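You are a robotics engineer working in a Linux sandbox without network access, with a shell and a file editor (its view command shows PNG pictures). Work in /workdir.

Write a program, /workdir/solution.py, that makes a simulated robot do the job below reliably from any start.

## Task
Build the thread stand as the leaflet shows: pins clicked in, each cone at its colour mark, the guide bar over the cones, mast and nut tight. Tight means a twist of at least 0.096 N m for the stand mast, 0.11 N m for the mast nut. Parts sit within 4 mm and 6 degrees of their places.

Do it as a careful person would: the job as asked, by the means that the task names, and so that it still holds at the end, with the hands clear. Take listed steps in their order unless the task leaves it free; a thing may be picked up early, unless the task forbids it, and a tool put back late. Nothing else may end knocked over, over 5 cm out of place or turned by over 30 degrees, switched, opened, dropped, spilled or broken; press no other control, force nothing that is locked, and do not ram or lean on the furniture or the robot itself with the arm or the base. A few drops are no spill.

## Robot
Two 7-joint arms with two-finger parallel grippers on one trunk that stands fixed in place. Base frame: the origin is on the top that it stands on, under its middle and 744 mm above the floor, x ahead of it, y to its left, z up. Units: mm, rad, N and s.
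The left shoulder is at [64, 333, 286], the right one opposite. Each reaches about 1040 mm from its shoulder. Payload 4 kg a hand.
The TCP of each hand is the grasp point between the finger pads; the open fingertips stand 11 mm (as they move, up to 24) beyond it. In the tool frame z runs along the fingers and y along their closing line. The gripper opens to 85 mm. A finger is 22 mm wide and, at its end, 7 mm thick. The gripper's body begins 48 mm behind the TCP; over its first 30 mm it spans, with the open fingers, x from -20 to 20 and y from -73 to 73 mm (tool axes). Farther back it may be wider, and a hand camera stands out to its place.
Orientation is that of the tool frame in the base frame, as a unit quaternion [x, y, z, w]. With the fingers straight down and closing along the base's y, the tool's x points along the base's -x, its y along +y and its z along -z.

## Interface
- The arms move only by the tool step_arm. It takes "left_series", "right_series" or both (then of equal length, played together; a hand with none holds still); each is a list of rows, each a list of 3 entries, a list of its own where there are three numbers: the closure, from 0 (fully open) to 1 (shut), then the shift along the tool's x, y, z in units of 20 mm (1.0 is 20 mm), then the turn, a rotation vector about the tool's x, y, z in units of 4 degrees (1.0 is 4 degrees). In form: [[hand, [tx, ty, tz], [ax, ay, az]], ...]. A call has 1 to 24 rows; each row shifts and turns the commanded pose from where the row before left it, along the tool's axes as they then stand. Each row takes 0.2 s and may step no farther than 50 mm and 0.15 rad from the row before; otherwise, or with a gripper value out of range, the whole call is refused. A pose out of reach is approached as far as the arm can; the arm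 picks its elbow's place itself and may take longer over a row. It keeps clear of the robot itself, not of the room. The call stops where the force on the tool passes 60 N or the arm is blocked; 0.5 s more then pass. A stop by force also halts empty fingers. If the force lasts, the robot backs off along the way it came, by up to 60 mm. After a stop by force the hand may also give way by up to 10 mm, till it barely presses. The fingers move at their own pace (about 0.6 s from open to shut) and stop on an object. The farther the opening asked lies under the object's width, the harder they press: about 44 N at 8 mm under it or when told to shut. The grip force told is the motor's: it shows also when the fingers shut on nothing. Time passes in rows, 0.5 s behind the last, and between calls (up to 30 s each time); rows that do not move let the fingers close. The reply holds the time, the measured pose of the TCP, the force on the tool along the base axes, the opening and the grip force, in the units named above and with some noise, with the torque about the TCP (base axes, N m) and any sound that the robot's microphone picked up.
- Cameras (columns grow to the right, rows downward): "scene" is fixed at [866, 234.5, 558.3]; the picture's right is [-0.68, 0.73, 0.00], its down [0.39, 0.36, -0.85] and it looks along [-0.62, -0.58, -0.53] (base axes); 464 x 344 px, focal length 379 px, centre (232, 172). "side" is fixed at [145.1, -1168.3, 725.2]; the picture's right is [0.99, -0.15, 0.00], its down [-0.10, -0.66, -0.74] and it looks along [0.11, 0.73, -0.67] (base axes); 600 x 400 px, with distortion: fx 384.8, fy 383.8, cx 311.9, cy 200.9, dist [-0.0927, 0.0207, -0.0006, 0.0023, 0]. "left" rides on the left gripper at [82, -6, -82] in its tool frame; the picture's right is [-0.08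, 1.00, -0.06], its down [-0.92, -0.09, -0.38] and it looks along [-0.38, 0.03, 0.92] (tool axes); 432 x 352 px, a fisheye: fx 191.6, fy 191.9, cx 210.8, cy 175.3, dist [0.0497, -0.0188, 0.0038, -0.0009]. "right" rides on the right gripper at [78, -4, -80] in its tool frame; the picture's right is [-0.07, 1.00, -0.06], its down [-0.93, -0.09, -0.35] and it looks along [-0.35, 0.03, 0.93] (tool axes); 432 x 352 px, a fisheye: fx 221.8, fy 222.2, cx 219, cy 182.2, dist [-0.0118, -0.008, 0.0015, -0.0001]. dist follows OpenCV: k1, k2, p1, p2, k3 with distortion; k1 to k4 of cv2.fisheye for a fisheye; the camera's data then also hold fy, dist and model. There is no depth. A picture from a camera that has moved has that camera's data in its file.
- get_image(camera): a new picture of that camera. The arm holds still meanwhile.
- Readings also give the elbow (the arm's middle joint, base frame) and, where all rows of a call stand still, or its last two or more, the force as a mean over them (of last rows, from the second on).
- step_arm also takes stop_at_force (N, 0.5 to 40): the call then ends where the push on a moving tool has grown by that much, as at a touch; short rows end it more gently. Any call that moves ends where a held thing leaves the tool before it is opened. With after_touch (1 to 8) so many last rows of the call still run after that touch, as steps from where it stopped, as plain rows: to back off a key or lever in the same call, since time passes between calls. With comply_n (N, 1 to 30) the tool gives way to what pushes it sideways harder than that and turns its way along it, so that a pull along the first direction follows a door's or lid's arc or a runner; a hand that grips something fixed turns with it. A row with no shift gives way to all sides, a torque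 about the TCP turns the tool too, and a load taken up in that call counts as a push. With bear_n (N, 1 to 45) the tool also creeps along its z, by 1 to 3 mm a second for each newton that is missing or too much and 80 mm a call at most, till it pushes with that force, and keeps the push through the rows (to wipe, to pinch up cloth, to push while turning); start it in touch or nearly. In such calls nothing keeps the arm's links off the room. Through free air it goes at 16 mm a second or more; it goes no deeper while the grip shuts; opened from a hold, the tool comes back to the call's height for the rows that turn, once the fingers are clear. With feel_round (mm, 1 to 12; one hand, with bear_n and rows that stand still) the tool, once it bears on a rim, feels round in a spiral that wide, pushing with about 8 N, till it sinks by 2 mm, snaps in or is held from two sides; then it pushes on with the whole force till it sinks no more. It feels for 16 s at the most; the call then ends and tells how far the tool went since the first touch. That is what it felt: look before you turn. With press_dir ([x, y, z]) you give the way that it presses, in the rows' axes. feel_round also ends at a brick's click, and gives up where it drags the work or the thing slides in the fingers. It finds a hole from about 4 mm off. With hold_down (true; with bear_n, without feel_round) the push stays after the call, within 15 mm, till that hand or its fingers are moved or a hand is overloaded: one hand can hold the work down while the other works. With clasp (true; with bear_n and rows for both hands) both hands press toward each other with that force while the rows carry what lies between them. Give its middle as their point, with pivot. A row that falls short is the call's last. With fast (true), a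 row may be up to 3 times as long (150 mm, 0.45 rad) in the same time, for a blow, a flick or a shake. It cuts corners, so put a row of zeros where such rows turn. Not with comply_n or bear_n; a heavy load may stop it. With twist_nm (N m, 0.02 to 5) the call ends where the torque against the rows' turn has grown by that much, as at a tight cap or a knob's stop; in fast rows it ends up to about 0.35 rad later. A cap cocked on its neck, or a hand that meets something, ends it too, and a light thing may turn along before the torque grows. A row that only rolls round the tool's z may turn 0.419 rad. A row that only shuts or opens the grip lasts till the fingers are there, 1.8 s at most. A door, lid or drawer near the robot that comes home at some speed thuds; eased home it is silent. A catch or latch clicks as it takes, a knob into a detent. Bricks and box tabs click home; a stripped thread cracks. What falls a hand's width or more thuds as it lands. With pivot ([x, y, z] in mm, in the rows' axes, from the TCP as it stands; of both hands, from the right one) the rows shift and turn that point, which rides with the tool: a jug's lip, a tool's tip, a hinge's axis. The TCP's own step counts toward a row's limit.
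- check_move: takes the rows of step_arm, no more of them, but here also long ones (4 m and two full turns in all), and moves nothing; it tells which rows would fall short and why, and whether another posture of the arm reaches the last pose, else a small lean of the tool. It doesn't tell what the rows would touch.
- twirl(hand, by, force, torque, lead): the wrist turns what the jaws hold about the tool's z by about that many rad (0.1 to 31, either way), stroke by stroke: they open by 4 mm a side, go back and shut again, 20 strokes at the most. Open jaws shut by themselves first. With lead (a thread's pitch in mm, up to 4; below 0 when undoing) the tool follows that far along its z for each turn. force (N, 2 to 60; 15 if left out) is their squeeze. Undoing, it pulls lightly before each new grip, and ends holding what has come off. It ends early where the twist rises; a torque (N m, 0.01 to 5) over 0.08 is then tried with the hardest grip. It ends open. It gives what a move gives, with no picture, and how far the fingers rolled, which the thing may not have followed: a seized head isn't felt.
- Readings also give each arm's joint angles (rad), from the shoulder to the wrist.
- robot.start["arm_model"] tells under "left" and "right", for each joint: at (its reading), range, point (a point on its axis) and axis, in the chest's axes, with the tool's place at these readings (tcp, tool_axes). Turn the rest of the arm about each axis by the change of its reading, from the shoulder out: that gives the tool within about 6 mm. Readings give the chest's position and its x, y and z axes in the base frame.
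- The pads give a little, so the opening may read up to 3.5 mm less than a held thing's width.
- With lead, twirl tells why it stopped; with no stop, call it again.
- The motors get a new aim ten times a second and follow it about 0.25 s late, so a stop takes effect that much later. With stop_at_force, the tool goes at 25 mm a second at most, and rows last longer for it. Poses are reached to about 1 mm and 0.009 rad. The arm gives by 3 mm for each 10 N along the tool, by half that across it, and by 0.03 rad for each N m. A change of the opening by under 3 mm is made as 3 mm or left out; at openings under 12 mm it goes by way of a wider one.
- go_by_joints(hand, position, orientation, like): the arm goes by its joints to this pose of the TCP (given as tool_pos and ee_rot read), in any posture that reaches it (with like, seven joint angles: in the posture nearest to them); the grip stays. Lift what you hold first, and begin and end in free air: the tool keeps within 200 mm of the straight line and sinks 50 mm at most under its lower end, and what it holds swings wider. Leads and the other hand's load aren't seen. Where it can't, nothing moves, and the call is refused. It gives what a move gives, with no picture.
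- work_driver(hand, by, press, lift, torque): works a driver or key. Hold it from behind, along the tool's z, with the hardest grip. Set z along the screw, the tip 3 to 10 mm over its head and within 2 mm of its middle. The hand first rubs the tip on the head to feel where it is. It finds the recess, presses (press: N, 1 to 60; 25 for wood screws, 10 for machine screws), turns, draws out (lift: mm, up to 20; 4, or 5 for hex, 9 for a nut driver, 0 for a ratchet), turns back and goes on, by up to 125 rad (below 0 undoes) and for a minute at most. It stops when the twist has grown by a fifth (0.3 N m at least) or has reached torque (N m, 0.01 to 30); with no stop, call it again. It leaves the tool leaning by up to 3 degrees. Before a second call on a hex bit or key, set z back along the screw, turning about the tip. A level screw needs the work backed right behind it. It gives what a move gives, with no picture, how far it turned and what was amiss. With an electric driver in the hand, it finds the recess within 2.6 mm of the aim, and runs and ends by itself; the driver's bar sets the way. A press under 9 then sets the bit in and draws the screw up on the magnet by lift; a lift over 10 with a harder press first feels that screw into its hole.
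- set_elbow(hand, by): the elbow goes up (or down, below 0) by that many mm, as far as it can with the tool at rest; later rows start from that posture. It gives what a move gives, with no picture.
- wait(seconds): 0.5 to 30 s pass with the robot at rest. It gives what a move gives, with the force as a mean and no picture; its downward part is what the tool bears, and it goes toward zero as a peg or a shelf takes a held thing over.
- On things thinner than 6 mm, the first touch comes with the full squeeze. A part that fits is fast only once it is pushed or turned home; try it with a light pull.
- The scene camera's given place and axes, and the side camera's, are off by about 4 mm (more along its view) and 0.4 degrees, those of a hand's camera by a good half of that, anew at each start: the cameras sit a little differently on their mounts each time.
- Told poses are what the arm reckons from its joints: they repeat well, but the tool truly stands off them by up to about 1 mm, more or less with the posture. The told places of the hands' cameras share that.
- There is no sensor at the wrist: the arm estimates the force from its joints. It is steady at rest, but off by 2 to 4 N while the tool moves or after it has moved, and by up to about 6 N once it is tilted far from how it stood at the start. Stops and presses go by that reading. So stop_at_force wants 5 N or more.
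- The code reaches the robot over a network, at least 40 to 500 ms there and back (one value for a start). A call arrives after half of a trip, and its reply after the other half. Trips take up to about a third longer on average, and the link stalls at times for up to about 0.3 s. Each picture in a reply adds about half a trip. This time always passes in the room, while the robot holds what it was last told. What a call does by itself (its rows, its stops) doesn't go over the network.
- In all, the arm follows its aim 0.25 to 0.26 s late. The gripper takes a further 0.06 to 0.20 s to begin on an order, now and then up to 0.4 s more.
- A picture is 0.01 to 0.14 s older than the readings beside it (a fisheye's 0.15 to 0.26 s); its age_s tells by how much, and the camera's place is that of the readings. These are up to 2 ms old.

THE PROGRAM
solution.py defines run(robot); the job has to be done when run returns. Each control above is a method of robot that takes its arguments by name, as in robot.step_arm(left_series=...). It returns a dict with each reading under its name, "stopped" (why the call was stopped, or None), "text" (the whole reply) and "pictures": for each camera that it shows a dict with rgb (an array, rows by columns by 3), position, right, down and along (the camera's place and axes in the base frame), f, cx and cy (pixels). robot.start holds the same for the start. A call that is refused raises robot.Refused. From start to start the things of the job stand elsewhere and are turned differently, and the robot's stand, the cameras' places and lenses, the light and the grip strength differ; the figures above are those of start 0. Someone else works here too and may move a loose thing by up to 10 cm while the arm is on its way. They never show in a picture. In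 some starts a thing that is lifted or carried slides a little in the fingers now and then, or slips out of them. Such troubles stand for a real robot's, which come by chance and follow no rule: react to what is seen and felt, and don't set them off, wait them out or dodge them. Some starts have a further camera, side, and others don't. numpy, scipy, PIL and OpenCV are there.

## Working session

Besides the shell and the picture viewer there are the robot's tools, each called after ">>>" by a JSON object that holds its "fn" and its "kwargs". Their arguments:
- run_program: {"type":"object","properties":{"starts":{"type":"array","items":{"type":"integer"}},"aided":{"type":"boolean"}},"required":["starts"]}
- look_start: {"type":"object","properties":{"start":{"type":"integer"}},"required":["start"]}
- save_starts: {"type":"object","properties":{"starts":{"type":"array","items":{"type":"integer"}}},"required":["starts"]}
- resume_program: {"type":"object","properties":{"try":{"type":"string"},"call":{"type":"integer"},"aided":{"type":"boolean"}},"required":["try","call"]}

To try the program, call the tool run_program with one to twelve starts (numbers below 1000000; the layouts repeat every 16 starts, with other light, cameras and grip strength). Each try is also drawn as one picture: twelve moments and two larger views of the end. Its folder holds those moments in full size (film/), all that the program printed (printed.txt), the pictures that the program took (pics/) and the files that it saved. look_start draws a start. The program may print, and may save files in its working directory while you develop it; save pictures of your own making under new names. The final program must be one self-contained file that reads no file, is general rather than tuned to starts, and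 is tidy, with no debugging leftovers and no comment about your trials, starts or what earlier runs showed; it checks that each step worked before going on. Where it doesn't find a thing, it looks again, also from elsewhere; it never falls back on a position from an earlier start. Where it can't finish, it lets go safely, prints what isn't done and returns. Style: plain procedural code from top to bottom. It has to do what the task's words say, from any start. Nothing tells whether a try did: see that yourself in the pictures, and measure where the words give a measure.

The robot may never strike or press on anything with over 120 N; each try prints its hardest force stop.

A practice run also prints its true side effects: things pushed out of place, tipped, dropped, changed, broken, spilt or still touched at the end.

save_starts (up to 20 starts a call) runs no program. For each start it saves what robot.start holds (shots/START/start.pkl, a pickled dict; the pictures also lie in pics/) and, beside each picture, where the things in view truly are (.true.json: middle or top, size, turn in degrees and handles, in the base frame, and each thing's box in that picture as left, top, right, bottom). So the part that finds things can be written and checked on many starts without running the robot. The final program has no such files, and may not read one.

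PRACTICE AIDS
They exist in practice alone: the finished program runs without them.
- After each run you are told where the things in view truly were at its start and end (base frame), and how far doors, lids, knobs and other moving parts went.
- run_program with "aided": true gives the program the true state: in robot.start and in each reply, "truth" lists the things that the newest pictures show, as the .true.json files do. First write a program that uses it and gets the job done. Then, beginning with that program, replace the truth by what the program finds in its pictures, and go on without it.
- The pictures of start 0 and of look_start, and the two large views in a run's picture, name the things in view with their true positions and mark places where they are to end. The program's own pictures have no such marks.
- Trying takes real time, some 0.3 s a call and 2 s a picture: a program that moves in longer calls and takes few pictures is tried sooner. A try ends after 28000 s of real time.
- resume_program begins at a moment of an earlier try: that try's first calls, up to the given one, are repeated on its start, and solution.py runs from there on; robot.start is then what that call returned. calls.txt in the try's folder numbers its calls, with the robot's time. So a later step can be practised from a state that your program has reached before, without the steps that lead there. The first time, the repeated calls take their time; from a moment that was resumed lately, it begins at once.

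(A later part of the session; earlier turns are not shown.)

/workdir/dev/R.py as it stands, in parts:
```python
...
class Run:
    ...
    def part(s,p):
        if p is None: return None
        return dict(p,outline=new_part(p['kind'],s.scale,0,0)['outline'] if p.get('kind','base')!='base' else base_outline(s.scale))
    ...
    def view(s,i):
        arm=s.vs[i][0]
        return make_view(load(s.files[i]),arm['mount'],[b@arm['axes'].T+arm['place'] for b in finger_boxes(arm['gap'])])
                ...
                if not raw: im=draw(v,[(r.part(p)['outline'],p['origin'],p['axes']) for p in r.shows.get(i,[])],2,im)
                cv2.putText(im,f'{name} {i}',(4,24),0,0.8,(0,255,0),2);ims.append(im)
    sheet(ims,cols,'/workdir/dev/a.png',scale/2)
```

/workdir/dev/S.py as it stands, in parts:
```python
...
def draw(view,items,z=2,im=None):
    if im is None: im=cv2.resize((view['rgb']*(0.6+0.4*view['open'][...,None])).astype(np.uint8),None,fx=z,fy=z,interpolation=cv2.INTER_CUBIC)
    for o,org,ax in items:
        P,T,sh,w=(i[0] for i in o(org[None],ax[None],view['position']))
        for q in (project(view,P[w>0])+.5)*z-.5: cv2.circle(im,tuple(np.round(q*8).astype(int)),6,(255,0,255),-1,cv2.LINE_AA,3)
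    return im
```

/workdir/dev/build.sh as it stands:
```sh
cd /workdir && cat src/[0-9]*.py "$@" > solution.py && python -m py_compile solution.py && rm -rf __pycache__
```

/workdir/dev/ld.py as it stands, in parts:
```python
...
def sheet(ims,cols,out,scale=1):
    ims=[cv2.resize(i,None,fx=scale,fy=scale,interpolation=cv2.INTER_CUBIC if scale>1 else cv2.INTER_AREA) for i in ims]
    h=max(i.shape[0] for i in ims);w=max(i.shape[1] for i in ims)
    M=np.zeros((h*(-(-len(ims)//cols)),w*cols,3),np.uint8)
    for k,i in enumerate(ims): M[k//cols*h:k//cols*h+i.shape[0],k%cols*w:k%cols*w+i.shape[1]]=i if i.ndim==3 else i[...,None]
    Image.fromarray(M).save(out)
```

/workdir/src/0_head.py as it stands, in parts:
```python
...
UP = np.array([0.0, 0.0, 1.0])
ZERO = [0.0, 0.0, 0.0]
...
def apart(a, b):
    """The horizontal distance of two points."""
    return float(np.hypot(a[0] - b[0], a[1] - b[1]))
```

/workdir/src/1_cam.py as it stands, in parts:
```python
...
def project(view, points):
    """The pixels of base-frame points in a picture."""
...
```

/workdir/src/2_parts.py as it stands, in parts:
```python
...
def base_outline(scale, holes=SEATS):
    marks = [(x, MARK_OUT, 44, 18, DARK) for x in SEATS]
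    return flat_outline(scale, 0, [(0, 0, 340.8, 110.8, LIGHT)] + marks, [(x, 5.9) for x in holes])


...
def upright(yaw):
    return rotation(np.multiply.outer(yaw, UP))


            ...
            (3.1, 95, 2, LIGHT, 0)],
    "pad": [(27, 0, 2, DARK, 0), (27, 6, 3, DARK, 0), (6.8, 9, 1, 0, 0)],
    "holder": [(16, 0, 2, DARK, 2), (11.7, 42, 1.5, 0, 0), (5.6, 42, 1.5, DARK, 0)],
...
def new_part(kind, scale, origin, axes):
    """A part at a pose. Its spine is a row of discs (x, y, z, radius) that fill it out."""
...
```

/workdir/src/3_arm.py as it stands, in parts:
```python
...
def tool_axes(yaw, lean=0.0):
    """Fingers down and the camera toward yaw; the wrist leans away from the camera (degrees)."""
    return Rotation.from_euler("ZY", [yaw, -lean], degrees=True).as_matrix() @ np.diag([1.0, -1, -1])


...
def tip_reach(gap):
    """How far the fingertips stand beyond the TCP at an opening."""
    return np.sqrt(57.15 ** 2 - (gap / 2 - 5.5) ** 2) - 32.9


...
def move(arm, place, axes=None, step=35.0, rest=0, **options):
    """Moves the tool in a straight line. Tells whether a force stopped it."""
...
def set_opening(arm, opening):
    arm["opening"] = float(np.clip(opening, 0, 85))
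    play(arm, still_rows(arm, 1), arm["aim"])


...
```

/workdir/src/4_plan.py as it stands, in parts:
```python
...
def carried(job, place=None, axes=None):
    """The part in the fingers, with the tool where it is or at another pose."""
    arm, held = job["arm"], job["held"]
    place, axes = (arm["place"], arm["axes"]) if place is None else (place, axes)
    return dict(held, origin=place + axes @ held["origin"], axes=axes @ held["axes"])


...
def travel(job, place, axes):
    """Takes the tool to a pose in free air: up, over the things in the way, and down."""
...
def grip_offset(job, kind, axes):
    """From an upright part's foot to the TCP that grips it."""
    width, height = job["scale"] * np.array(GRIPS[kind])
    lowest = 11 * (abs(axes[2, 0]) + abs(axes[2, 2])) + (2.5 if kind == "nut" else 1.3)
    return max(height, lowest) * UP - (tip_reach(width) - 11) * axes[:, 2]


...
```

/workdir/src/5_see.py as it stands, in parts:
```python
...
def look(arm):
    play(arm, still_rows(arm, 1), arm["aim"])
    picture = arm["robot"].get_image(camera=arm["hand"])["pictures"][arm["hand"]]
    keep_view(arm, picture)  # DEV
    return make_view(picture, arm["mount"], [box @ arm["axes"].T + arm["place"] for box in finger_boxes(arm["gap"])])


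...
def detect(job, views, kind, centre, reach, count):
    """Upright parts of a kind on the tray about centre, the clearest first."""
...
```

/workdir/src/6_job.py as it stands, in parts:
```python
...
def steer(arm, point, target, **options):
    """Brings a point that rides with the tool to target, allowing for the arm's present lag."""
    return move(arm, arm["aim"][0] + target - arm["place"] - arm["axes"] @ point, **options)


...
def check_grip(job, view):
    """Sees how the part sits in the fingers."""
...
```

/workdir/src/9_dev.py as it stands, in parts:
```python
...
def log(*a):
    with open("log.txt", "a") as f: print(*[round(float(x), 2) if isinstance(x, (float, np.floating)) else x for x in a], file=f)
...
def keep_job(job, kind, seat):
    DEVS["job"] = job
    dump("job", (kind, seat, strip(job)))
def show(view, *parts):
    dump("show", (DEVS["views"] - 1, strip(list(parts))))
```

View /workdir/dev/a.png

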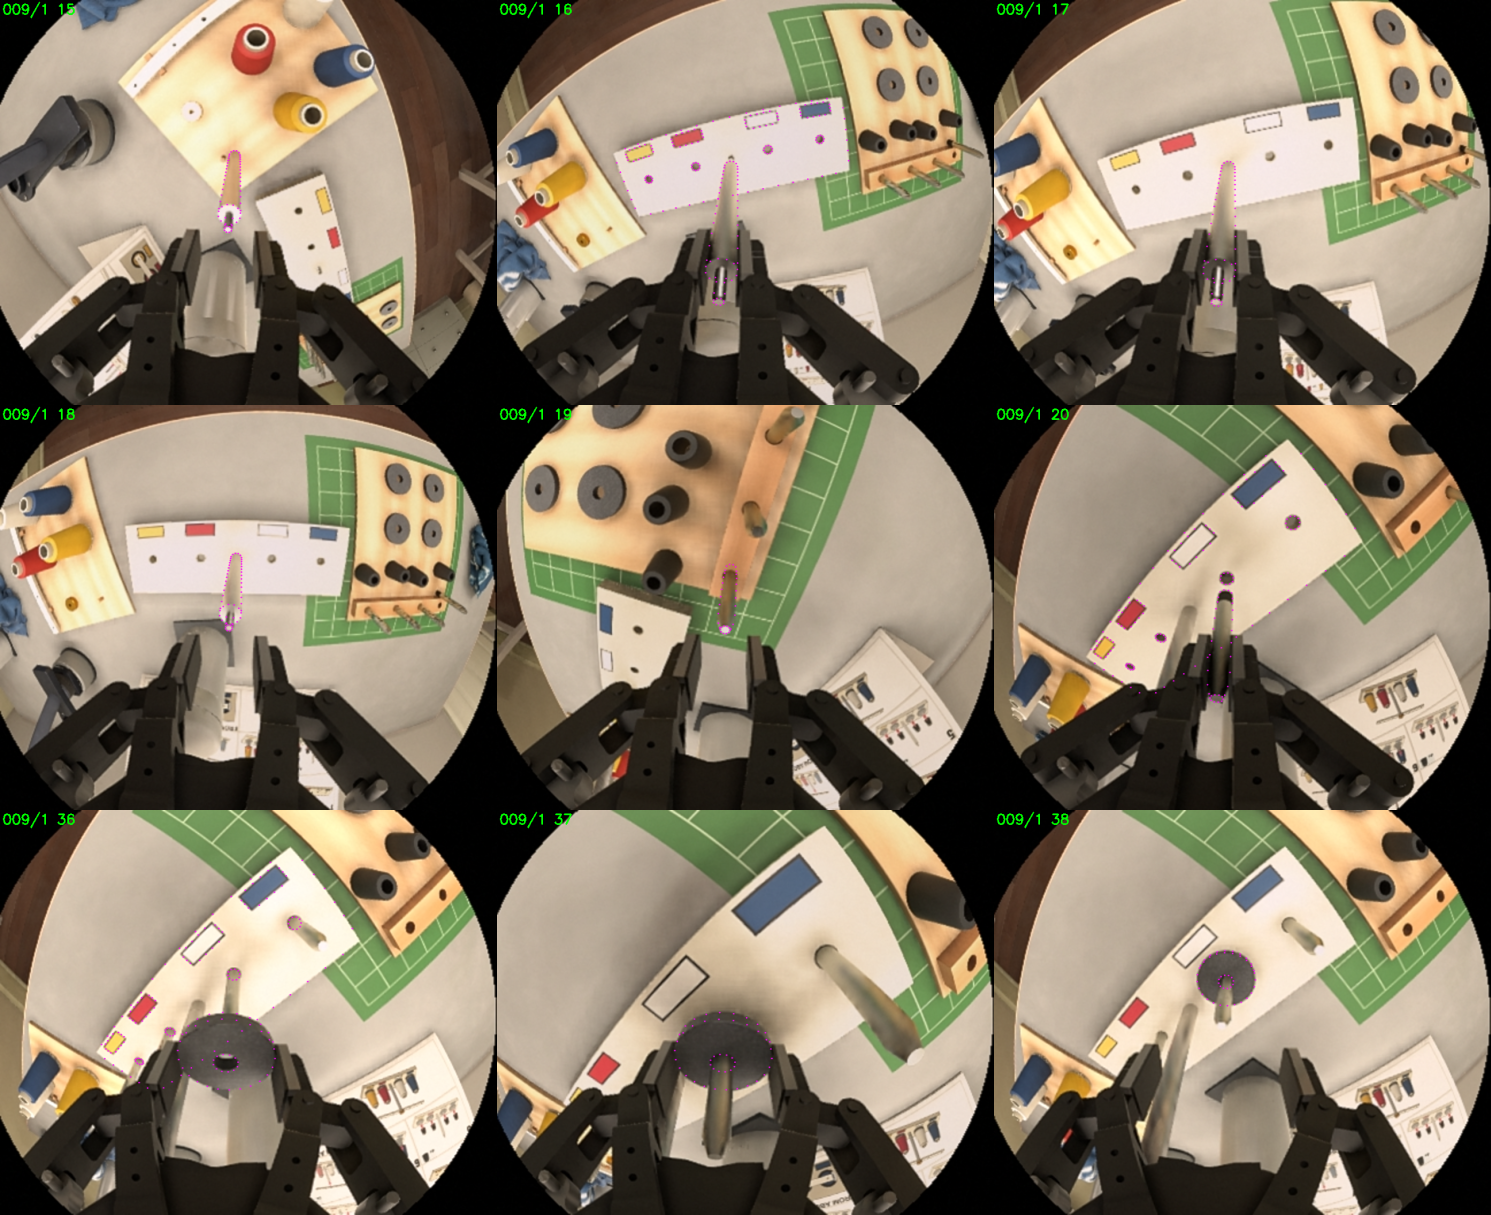

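```bash
cd /workdir && cat > dev/Z.py <<'E'
from R import *
# Z.py cols zoom gamma run:idx:x0,y0,x1,y1[:raw] ...
cols,z,g=int(sys.argv[1]),int(sys.argv[2]),float(sys.argv[3]);ims=[]
for a in sys.argv[4:]:
    name,sel,box,*raw=a.split(':');r=Run(name.replace('/','_start'));x0,y0,x1,y1=[int(t)*z for t in box.split(',')]
    for i in map(int,sel.split(',')):
        v=r.view(i);im=cv2.resize((255*(v['rgb']/255)**g).astype(np.uint8),None,fx=z,fy=z,interpolation=cv2.INTER_CUBIC)
        if not raw: im=draw(v,[(r.part(p)['outline'],p['origin'],p['axes']) for p in r.shows.get(i,[])],z,im)
        im=im[y0:y1,x0:x1].copy();cv2.putText(im,f'{name} {i}',(4,14),0,0.5,(0,255,0),1);ims.append(im)
sheet(ims,cols,'/workdir/dev/a.png',1)
E
python dev/Z.py 2 5 0.5 009/1:36,37,39:130,130,280,250 009/9:35:130,130,280,250; grep 'held thing' runs/009_start1/log.txt | head -1 | cut -c120-
```

```text
 [-0.826, 1.051] stopped in row 2 (right hand): the held thing left the tool; the commanded pose is now the measured one
```

View /workdir/dev/a.png

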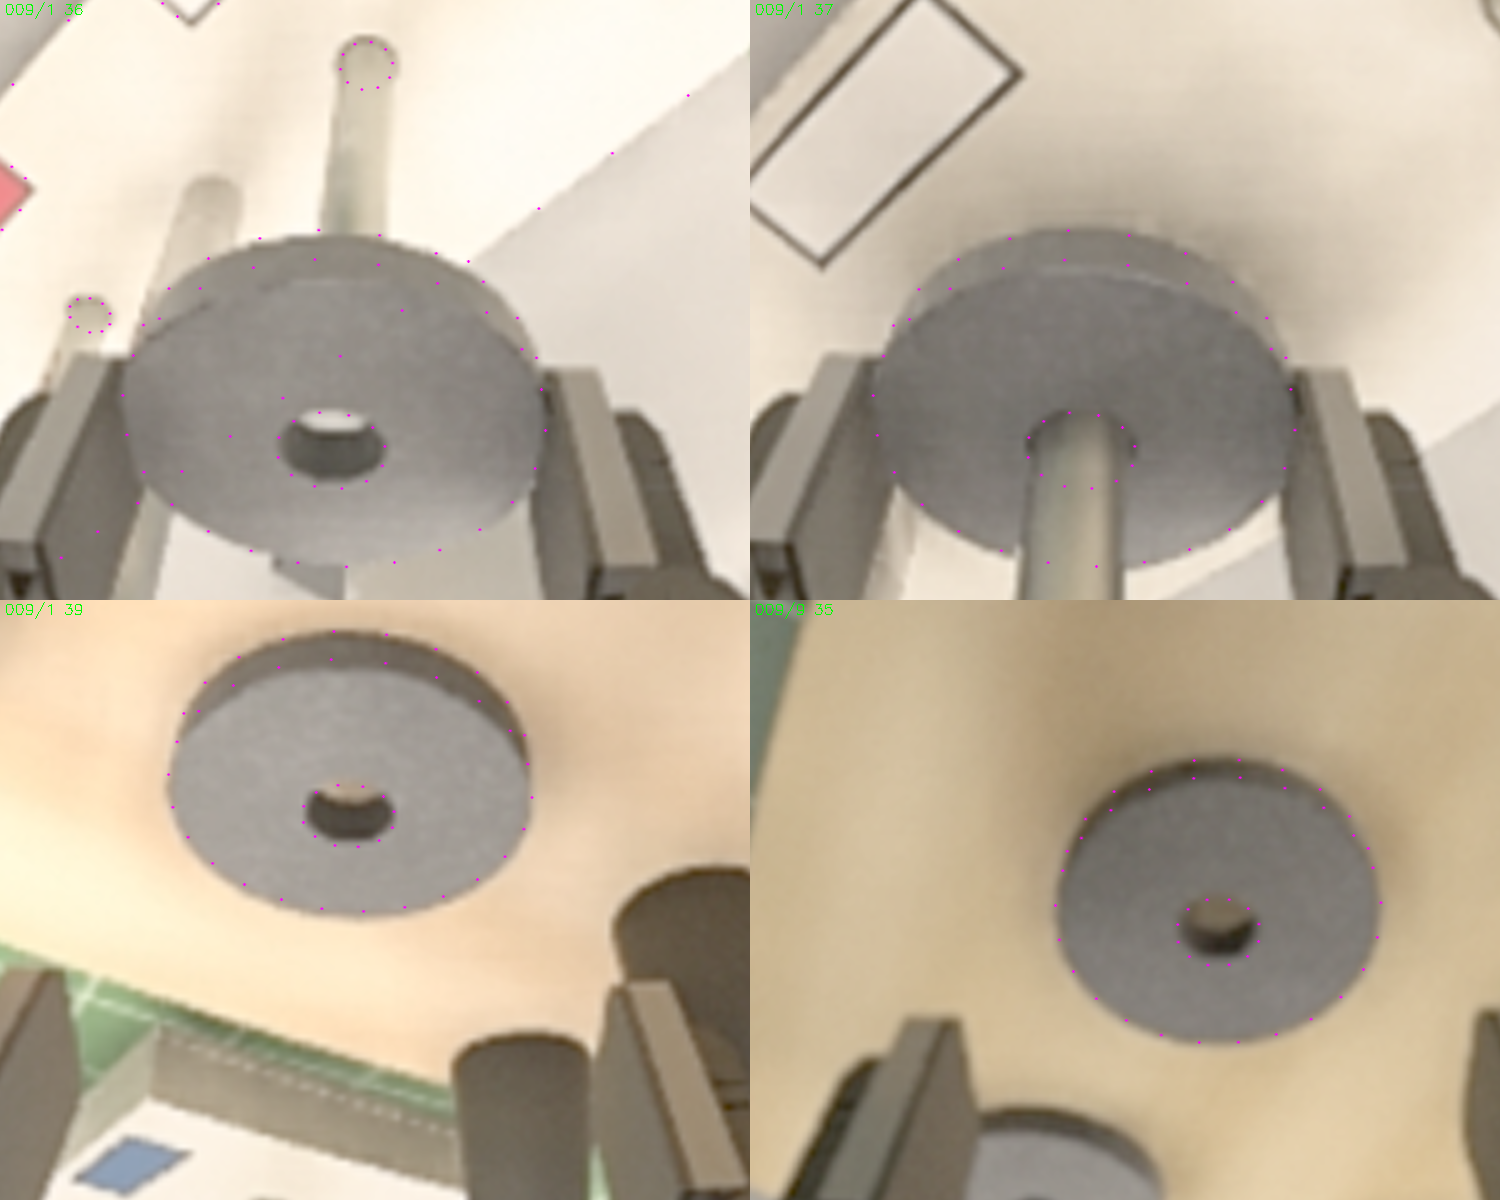

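```bash
cd /workdir && cat > dev/t7.py <<'E'
from R import *
ims=[]
for name,i in (('009_start1',36),('009_start1',39),('009_start9',35),('009_start9',19)):
    r=Run(name);v=r.view(i);arm=r.vs[i][0];z=5
    im=cv2.resize((255*(v['rgb']/255)**.5).astype(np.uint8),None,fx=z,fy=z,interpolation=cv2.INTER_CUBIC)
    g=arm['gap'];t=tip_reach(g)
    for sy in(1,-1):
        P=np.array([[11,g/2,t-38],[11,g/2,t],[-11,g/2,t],[-11,g/2,t-38],[11,g/2,t-38],[11,g/2+7,t-38],[11,g/2+7,t],[11,g/2,t]])*[1,sy,1]
        P=np.vstack([np.linspace(a,b,8) for a,b in zip(P,P[1:])])
        cv2.polylines(im,[((project(v,P@arm['axes'].T+arm['place'])+.5)*z).astype(np.int32)],False,(255,0,255),1,cv2.LINE_AA)
    ims.append(im[170*z:270*z,115*z:295*z])
sheet(ims,2,'dev/a.png',.8)
E
python dev/t7.py
```

```text
(no output)
```

View /workdir/dev/a.png

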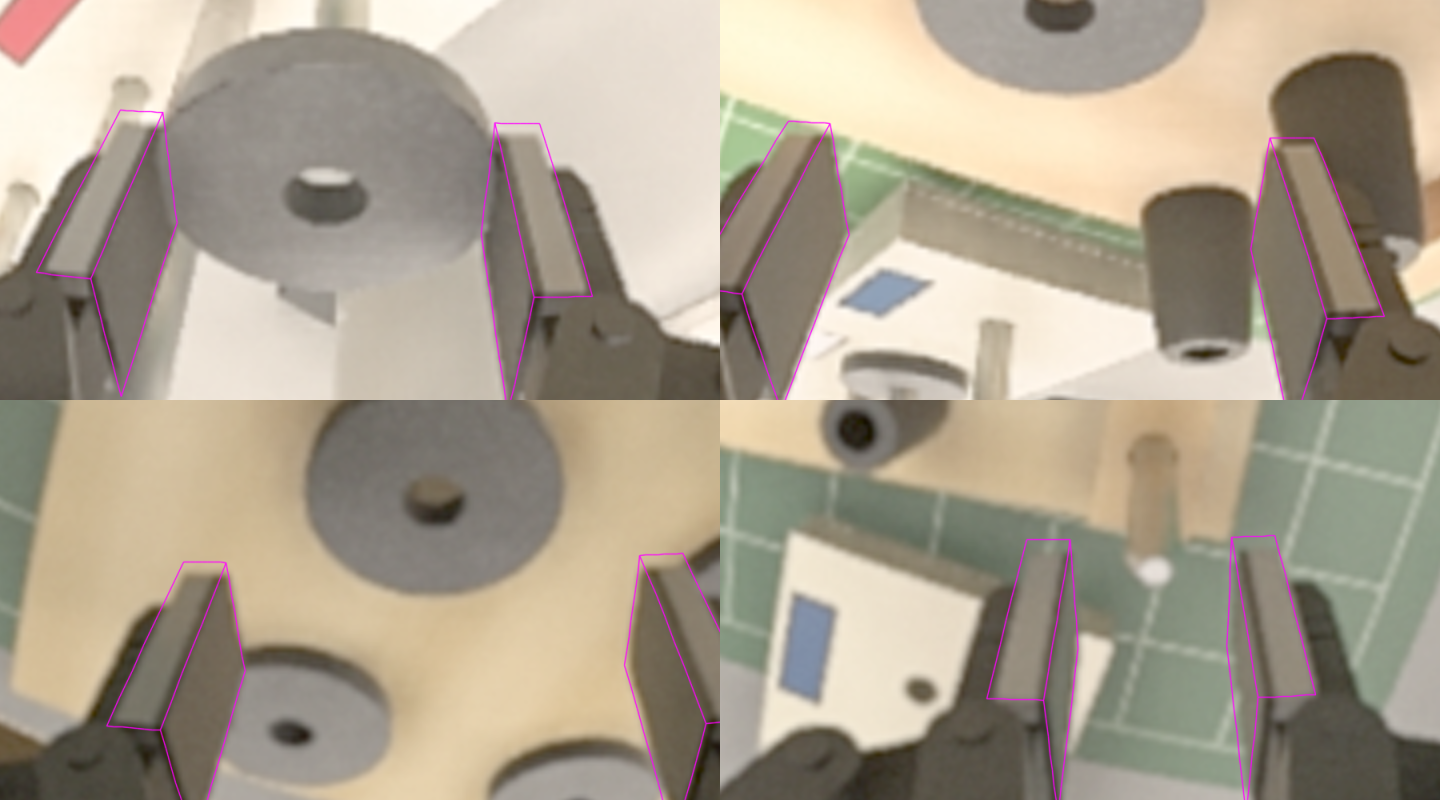

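```bash
cd /workdir && head -5 runs/009_start9/calls.txt | cut -c1-150; cat > dev/resume.py <<'E'
from R import *
import base64,zlib,re
# resume.py "run/start:kind seat attempt" ... -> dev/state.py
out={}
for a in sys.argv[1:]:
    name,label=a.split(':');name=name.replace('/','_start');r=Run(name)
    L=open(r.dir+'/log.txt').read().split('\n');heads=[i for i,l in enumerate(L) if l.startswith('=====')]
    k=[j for j,i in enumerate(heads) if L[i].startswith('===== '+label)][0]
    clock=float([l for l in L[:heads[k]] if l.startswith('   .')][-1].split()[1])
    C=[l for l in open(r.dir+'/calls.txt') if re.match(r'\s*\d',l)]
    T=[(abs(float(re.findall(r'\d+\.\d+',l)[0])-clock),int(re.findall(r'\d+',l)[0]),l) for l in C]
    print(name,min(T)[1:]);j=r.jobs[k][2];out[tuple(j['arm']['place'])]=r.jobs[k]
open('/workdir/dev/state.py','w').write('''
import base64,zlib
def restore(robot):
    states=pickle.loads(zlib.decompress(base64.b64decode(%r)))
    kind,seat,j=min(states.values(),key=lambda s:np.linalg.norm(s[2]['arm']['place']-robot.start[s[2]['arm']['hand']+'_tool_pos']))
    part=lambda p:p and dict(p,outline=new_part(p['kind'],j['scale'],0,0)['outline'] if p.get('kind','base')!='base' else base_outline(j['scale']))
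    for k in('loose','built'): j[k]=[part(p) for p in j[k]]
    for k in('base','held'): j[k]=part(j[k])
    j['arm']['robot']=robot; keep_job(j,kind,seat); log('=====',kind,seat,'resumed')
    return j,kind,seat
'''%base64.b64encode(zlib.compress(pickle.dumps(out))))
E
python dev/resume.py "009/9:pad -52.0 0" "009/4:pad -52.0 0"
sed -i 's/"pad": \[(27, 0, 2, DARK, 0), (27, 6, 3, DARK, 0), (6.8, 9, 1, 0, 0)\]/"pad": [(26.8, 0, 2, DARK, 0), (26.8, 8.7, 3, 0, 0), (6.3, 8.7, 1, 0, 0)]/' src/2_parts.py
cat > dev/e2.py <<'E'
def run(robot):
    job,kind,seat=restore(robot);arm=job['arm']
    part=max((p for p in job['loose'] if p['kind']=='pad'),key=lambda p:min(apart(p['origin'],q['origin']) for q in job['loose'] if q['kind']=='holder')-.3*apart(p['origin'],arm['shoulder']))
    width=54*job['scale'];d=part['origin']-arm['shoulder'];yaw=np.degrees(np.arctan2(d[1],d[0]))
    for lean in (0,-8,-24,-40):
      for squeeze in (3,10):
        try:
            axes=tool_axes(yaw,lean);set_opening(arm,width+6)
            travel(job,part['origin']+grip_offset(job,'pad',axes)+30*UP,axes)
            part.update(detect(job,[look(arm)],'pad',part['origin'],35,0)[0])
            place=part['origin']+grip_offset(job,'pad',axes)
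            move(arm,place+3*UP); steer(arm,ZERO,place-7*UP,stop_at_force=5,step=1)
            z0=arm['place'][2]-place[2]
            move(arm,arm['place']+.7*UP)
            set_opening(arm,width-squeeze);g=arm['gap'];z1=arm['place'][2]-place[2]
            job['held']=dict(part,origin=(part["origin"]-arm["place"])@arm["axes"]*[1,0,1],axes=arm["axes"].T@part["axes"])
            move(arm,arm['place']+15*UP,rest=8)
            log('RES',lean,squeeze,'touch',z0,z1,'gap',g-width,arm['gap']-width)
            check_grip(job,look(arm))
        except Setback as e: log('RES',e)
        job['held']=None
        move(arm,place+1*UP);set_opening(arm,width+10);move(arm,place+30*UP)
E
sh dev/build.sh dev/state.py dev/e2.py
```

```text
1 6.3 s go_by_joints
2 7.2 s step_arm
3 7.3 s get_image
4 17.1 s go_by_joints
5 18.0 s step_arm
009_start9 (237, '237 494.8 s step_arm\n')
009_start4 (238, '238 468.1 s step_arm\n')
```

>>> {"fn": "resume_program", "kwargs": {"try": "009_start4", "call": 238}}

```text
start 4: the program ran to its end; ended at 599 s after 129 calls; force stops 0; side effects: none; picture: runs/010_start4/film.png
truly, at the start (base frame, mm): thread stand base middle [197.0, 309.0, 16.0], turned 98.0 degrees; felt pad middle [289.0, -53.0, 11.0], turned -80.0 degrees; cone holder middle [254.0, -105.0, 26.0], turned -92.0 degrees; blue thread cone middle [272.0, 536.0, 53.0], turned -169.0 degrees; felt pad middle [274.0, 30.0, 11.0], turned -80.0 degrees; cone holder middle [236.0, -37.0, 26.0], turned 111.0 degrees; white thread cone middle [205.0, 621.0, 53.0], turned -174.0 degrees; felt pad middle [368.0, -39.0, 11.0], turned -80.0 degrees; cone holder middle [212.0, 17.0, 26.0], turned 28.0 degrees; red thread cone middle [282.0, 601.0, 53.0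], turned -21.0 degrees; felt pad middle [353.0, 44.0, 11.0], turned -80.0 degrees; cone holder middle [210.0, 63.0, 26.0], turned -86.0 degrees; yellow thread cone middle [212.0, 552.0, 53.0], turned -140.0 degrees; thread guide bar middle [191.0, 696.0, 18.0], turned -4.0 degrees; spool pin middle [167.0, -124.0, 51.0], turned -143.0 degrees; spool pin middle [156.0, -65.0, 51.0], turned 30.0 degrees
truly, at the end (base frame, mm): thread stand base middle [197.0, 309.0, 16.0], turned 98.0 degrees; felt pad middle [289.0, -53.0, 11.0], turned -80.0 degrees; cone holder middle [255.0, -105.0, 26.0], turned -92.0 degrees; blue thread cone middle [272.0, 536.0, 53.0], turned -169.0 degrees; felt pad middle [274.0, 30.0, 11.0], turned -80.0 degrees; cone holder middle [236.0, -37.0, 26.0], turned 111.0 degrees; white thread cone middle [205.0, 621.0, 53.0], turned -174.0 degrees; felt pad middle [368.0, -39.0, 11.0], turned -80.0 degrees; cone holder middle [212.0, 17.0, 26.0], turned 28.0 degrees; red thread cone middle [282.0, 601.0, 53.0], turned -21.0 degrees; felt pad middle [318.0, 118.0, 10.0], turned -160.0 degrees; cone holder middle [210.0, 63.0, 26.0], turned -86.0 degrees; yellow thread cone middle [212.0, 552.0, 53.0], turned -140.0 degrees; thread guide bar middle [191.0, 696.0, 18.0], turned -4.0 degrees; spool pin middle [180.0, 428.0, 49.0], turned -31.0 degrees; spool pin middle [190.0, 357.0, 49.0], turned 143.0 degrees
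```

```bash
cd /workdir; grep -B4 -A3 RES runs/010*/log.txt | grep -v view | sed 's/ q \[[^]]*\]//' | cut -c1-130 | head -16; grep 'RES\|^held' runs/010*/log.txt
```

```text
   . 480.4 l [352.5, 44.2, 25.7] F [-1.6, 0.4, 0.0] g 56.8 0.3 stopped in row 8 (left hand): the force on the tool changed by as m
   . 481.2 l [352.6, 44.1, 26.8] F [-1.7, 0.3, -0.7] g 56.8 0.2
   . 482.2 l [352.8, 44.1, 27.2] F [-2.1, -0.4, -0.6] g 49.6 5.1
   . 484.6 l [352.7, 44.2, 41.9] F [-1.6, -1.3, -3.0] g 49.6 5.0
RES 0 3 touch -2.05 -0.55 gap -1.17 -1.17
   . 485.4 l [352.8, 44.2, 42.0] F [-1.7, -1.1, -2.9] g 49.6 5.4
held 0.59 [ 0.08  0.09 -0.  ] free 0.6 [ 0.29  0.14 -0.29] [-0.33  0.29  0.  ]
--
   . 496.1 l [352.4, 43.6, 25.7] F [-1.0, 0.5, 1.6] g 56.4 0.1 stopped in row 7 (left hand): the force on the tool changed by as m
   . 496.9 l [352.2, 43.5, 26.8] F [-1.3, 0.5, 0.2] g 56.4 0.0
   . 498.1 l [352.4, 43.8, 27.2] F [-1.1, -0.7, 2.2] g 49.6 30.0
   . 500.5 l [351.9, 43.8, 41.6] F [-1.9, -0.3, -1.7] g 49.6 30.3
RES 0 10 touch -2.07 -0.57 gap -1.17 -1.17
   . 501.3 l [351.9, 43.8, 41.6] F [-1.7, -0.3, -1.7] g 49.6 29.6
held 0.46 [-1.01  0.04  0.  ] free 0.54 [-0.21  0.04 -1.12] [-0.7   0.29  0.  ]
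--
RES 0 3 touch -2.05 -0.55 gap -1.17 -1.17
held 0.59 [ 0.08  0.09 -0.  ] free 0.6 [ 0.29  0.14 -0.29] [-0.33  0.29  0.  ]
RES 0 10 touch -2.07 -0.57 gap -1.17 -1.17
held 0.46 [-1.01  0.04  0.  ] free 0.54 [-0.21  0.04 -1.12] [-0.7   0.29  0.  ]
RES -8 3 touch -2.16 -0.56 gap -1.17 -1.17
held 0.6 [-1.35 -0.07 -0.  ] free 0.65 [-1.1  -0.11 -0.47] [ 0.1  1.  -0. ]
RES -8 10 touch -2.0 -0.7 gap -1.17 -1.17
held 0.6 [-0.32  0.08  0.  ] free 0.61 [-0.52  0.08  0.26] [ 0.17  0.23 -0.  ]
RES -24 3 touch -1.96 -0.66 gap -1.17 -2.77
held 0.19 [-1.61 -0.06  0.  ] free 0.21 [-1.23 -0.03 -0.79] [-0.05  0.51  0.  ]
RES -24 10 touch -1.91 -0.21 gap -0.77 -9.97
RES the pad slipped from the fingers
RES -40 3 touch -2.36 -1.16 gap -2.77 -3.17
held 0.18 [-0.05 -0.01 -0.  ] free 0.2 [-0.09  0.04 -0.15] [-0.25 -0.46 -0.  ]
RES -40 10 touch -2.35 -0.35 gap -9.57 -9.97
RES the pad slipped from the fingers
```

```bash
cd /workdir && python dev/Z.py 3 3 0.6 010/4:7,8,9,11,13,15:120,110,290,250; grep -B3 'RES -[24]' runs/010*/log.txt | sed 's/ q \[[^]]*\]//' | cut -c1-130
```

```text
   . 546.3 l [352.8, 43.1, 29.3] F [-0.4, 0.3, -1.4] g 57.2 0.0
   . 547.3 l [352.7, 42.9, 29.7] F [0.2, 0.0, -0.9] g 49.6 4.7
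   . 548.2 l [352.8, 42.6, 44.1] F [-0.3, 0.1, -3.6] g 48.0 0.1 stopped in row 3 (left hand): the held thing left the tool; the co
RES -24 3 touch -1.96 -0.66 gap -1.17 -2.77
--
   . 561.0 l [350.1, 45.7, 29.4] F [0.0, 0.6, -1.1] g 56.8 0.0
   . 562.0 l [350.2, 45.2, 30.1] F [0.3, -0.1, -0.2] g 50.0 29.6
   . 562.8 l [349.5, 45.8, 45.1] F [-0.9, 0.3, -3.2] g 40.8 0.0 stopped in row 2 (left hand): the held thing left the tool; the co
RES -24 10 touch -1.91 -0.21 gap -0.77 -9.97
--
   . 576.9 l [370.2, 71.8, 28.0] F [-0.4, 1.5, -0.8] g 56.8 0.0
   . 577.9 l [370.5, 71.8, 29.1] F [0.1, 0.8, -0.1] g 48.0 0.3
   . 580.3 l [369.8, 72.3, 43.9] F [0.6, -0.2, -3.1] g 47.6 0.0
RES -40 3 touch -2.36 -1.16 gap -2.77 -3.17
--
   . 592.3 l [379.8, 76.6, 28.8] F [-0.8, 0.3, -2.3] g 56.8 0.1
   . 593.3 l [379.8, 75.8, 29.9] F [-1.0, -0.9, -0.3] g 41.2 1.5
   . 595.7 l [379.2, 75.7, 44.9] F [0.3, -0.1, -4.4] g 40.8 0.0
RES -40 10 touch -2.35 -0.35 gap -9.57 -9.97
```

View /workdir/dev/a.png

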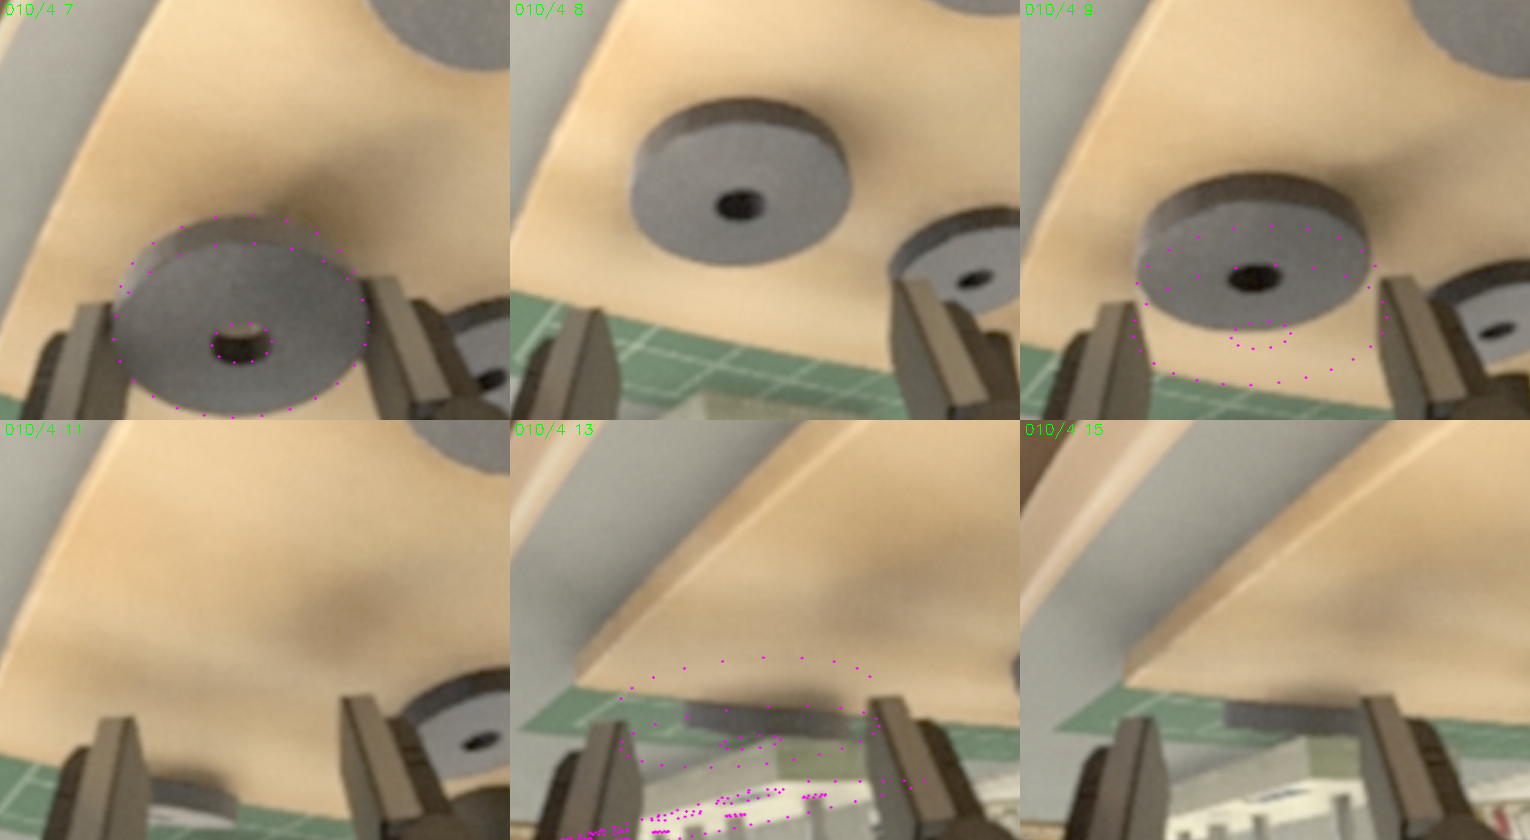

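```bash
cd /workdir && cat > dev/e2.py <<'E'
def run(robot):
    job,kind,seat=restore(robot);arm=job['arm']
    pads=[p for p in job['loose'] if p['kind']=='pad'];c=np.mean([p['origin'] for p in pads],0)
    pads.sort(key=lambda p:-p['origin'][0])
    width=54*job['scale']
    for lean,dx,squeeze in ((-16,0,5),(16,0,5),(24,0,4),(-24,5.6,4),(-24,0,4),(-24,-3,4),(-45,0,4),(-32,3.5,4),(-16,4,10),(-24,5.6,10),(-45,0,10)):
        part=pads[0];d=part['origin']-arm['shoulder'];yaw=np.degrees(np.arctan2(d[1],d[0]))+(180 if lean>0 else 0)*.9
        try:
            axes=tool_axes(yaw,lean);set_opening(arm,width+6)
            travel(job,part['origin']+grip_offset(job,'pad',axes)+30*UP,axes)
            part.update(detect(job,[look(arm)],'pad',part['origin'],20,0)[0])
            if part['score']<.35: pads.pop(0);log('RES skip');continue
            place=part['origin']+grip_offset(job,'pad',axes)-dx*upright(np.radians(yaw))[:,0]
            move(arm,place+3*UP); steer(arm,ZERO,place-7*UP,stop_at_force=5,step=1)
            z0=arm['place'][2]-place[2]
            set_opening(arm,width-squeeze);g=arm['gap'];z1=arm['place'][2]-place[2]
            job['held']=dict(part,origin=(part["origin"]-arm["place"])@arm["axes"]*[1,0,1],axes=arm["axes"].T@part["axes"])
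            show(look(arm),carried(job))
            st=move(arm,arm['place']+15*UP,rest=15)
            log('RES',lean,dx,squeeze,'touch',z0,z1,'gap',g-width,arm['gap']-width,'LOST' if st else '')
            check_grip(job,look(arm))
            move(arm,place+1*UP)
        except Setback as e: log('RES',e)
        job['held']=None
        set_opening(arm,width+10);move(arm,arm['place']+20*UP)
E
sh dev/build.sh dev/state.py dev/e2.py
```

```text
(no output)
```

>>> {"fn": "resume_program", "kwargs": {"try": "009_start4", "call": 238}}

```text
start 4: the program ran to its end; ended at 660 s after 164 calls; force stops 0; side effects: none; picture: runs/011_start4/film.png
truly, at the start (base frame, mm): thread stand base middle [197.0, 309.0, 16.0], turned 98.0 degrees; felt pad middle [289.0, -53.0, 11.0], turned -80.0 degrees; cone holder middle [254.0, -105.0, 26.0], turned -92.0 degrees; blue thread cone middle [272.0, 536.0, 53.0], turned -169.0 degrees; felt pad middle [274.0, 30.0, 11.0], turned -80.0 degrees; cone holder middle [236.0, -37.0, 26.0], turned 111.0 degrees; white thread cone middle [205.0, 621.0, 53.0], turned -174.0 degrees; felt pad middle [368.0, -39.0, 11.0], turned -80.0 degrees; cone holder middle [212.0, 17.0, 26.0], turned 28.0 degrees; red thread cone middle [282.0, 601.0, 53.0], turned -21.0 degrees; felt pad middle [353.0, 44.0, 11.0], turned -80.0 degrees; cone holder middle [210.0, 63.0, 26.0], turned -86.0 degrees; yellow thread cone middle [212.0, 552.0, 53.0], turned -140.0 degrees; thread guide bar middle [191.0, 696.0, 18.0], turned -4.0 degrees; spool pin middle [167.0, -124.0, 51.0], turned -143.0 degrees; spool pin middle [156.0, -65.0, 51.0], turned 30.0 degrees
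truly, at the end (base frame, mm): thread stand base middle [197.0, 309.0, 16.0], turned 98.0 degrees; felt pad middle [289.0, -53.0, 11.0], turned -80.0 degrees; cone holder middle [254.0, -105.0, 26.0], turned -92.0 degrees; blue thread cone middle [272.0, 536.0, 53.0], turned -169.0 degrees; felt pad middle [274.0, 29.0, 11.0], turned -80.0 degrees; cone holder middle [236.0, -37.0, 26.0], turned 111.0 degrees; white thread cone middle [205.0, 621.0, 53.0], turned -174.0 degrees; felt pad middle [361.0, -29.0, 11.0], turned -94.0 degrees; cone holder middle [212.0, 17.0, 26.0], turned 28.0 degrees; red thread cone middle [282.0, 601.0, 53.0], turned -21.0 degrees; felt pad middle [353.0, 44.0, 11.0], turned -80.0 degrees; cone holder middle [210.0, 63.0, 26.0], turned -86.0 degrees; yellow thread cone middle [212.0, 552.0, 53.0], turned -140.0 degrees; thread guide bar middle [191.0, 696.0, 18.0], turned -4.0 degrees; spool pin middle [180.0, 428.0, 49.0], turned -31.0 degrees; spool pin middle [190.0, 357.0, 49.0], turned 143.0 degrees
```

```bash
cd /workdir && grep 'RES\|^held' runs/011*/log.txt
```

```text
RES -16 0 5 touch -2.08 -0.58 gap -2.37 -2.37 
held 0.59 [-0.77 -0.32 -0.  ] free 0.6 [-1.06 -0.43  0.36] [ 0.03 -0.1   0.  ]
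RES 16 0 5 touch -2.43 -1.13 gap -1.17 -5.57 
held 0.03 [-0.04 -0.02  0.  ] free 0.09 [-1.31  0.57 -0.39] [ 0.08 -0.37 -0.  ]
RES 24 0 4 touch -2.47 -0.67 gap -2.77 -13.57 LOST
held 0.24 [ 0.61 -0.4   0.  ] free 0.29 [ 0.04 -1.59 -0.13] [-0.11 -1.23  0.  ]
RES -24 5.6 4 touch -1.94 -0.54 gap -1.17 -1.57 
held 0.12 [ 0.91 -0.1  -0.  ] free 0.12 [-0.38  1.05 -1.85] [ 0.23 -0.12 -0.  ]
RES -24 0 4 touch -1.91 -0.81 gap -1.17 5.23 LOST
held 0.08 [-0.79 -0.04  0.  ] free 0.11 [-0.91  0.09 -0.16] [ 0.23  0.33 -0.  ]
RES -24 -3 4 touch -2.28 -0.78 gap -1.17 -4.37 LOST
held 0.11 [-1.06 -0.02 -0.  ] free 0.13 [-0.62 -0.31 -0.5 ] [ 0.19  0.94 -0.  ]
RES a pose is out of reach
RES -32 3.5 4 touch -1.91 -0.81 gap -0.37 -0.37 
held 0.63 [-0.56  0.03 -0.  ] free 0.7 [-1.11  0.17  0.5 ] [-0.75 -0.88 -0.  ]
RES -16 4 10 touch -2.29 -0.79 gap -0.37 -0.37 
held 0.53 [-0.44 -0.04  0.  ] free 0.57 [-0.46  0.03  0.03] [-0.1  -1.19 -0.  ]
RES -24 5.6 10 touch -1.97 -0.97 gap -0.37 -0.37 
held 0.61 [-0.31  0.09  0.  ] free 0.61 [-0.57  0.1   0.38] [ 0.21 -0.14 -0.  ]
RES there is no free way
```

```bash
cd /workdir && python dev/Z.py 4 2 0.6 011/4:4,5,7,8,10,11,13,14,16,17,25,26:115,140,295,290
```

```text
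(no output)
```

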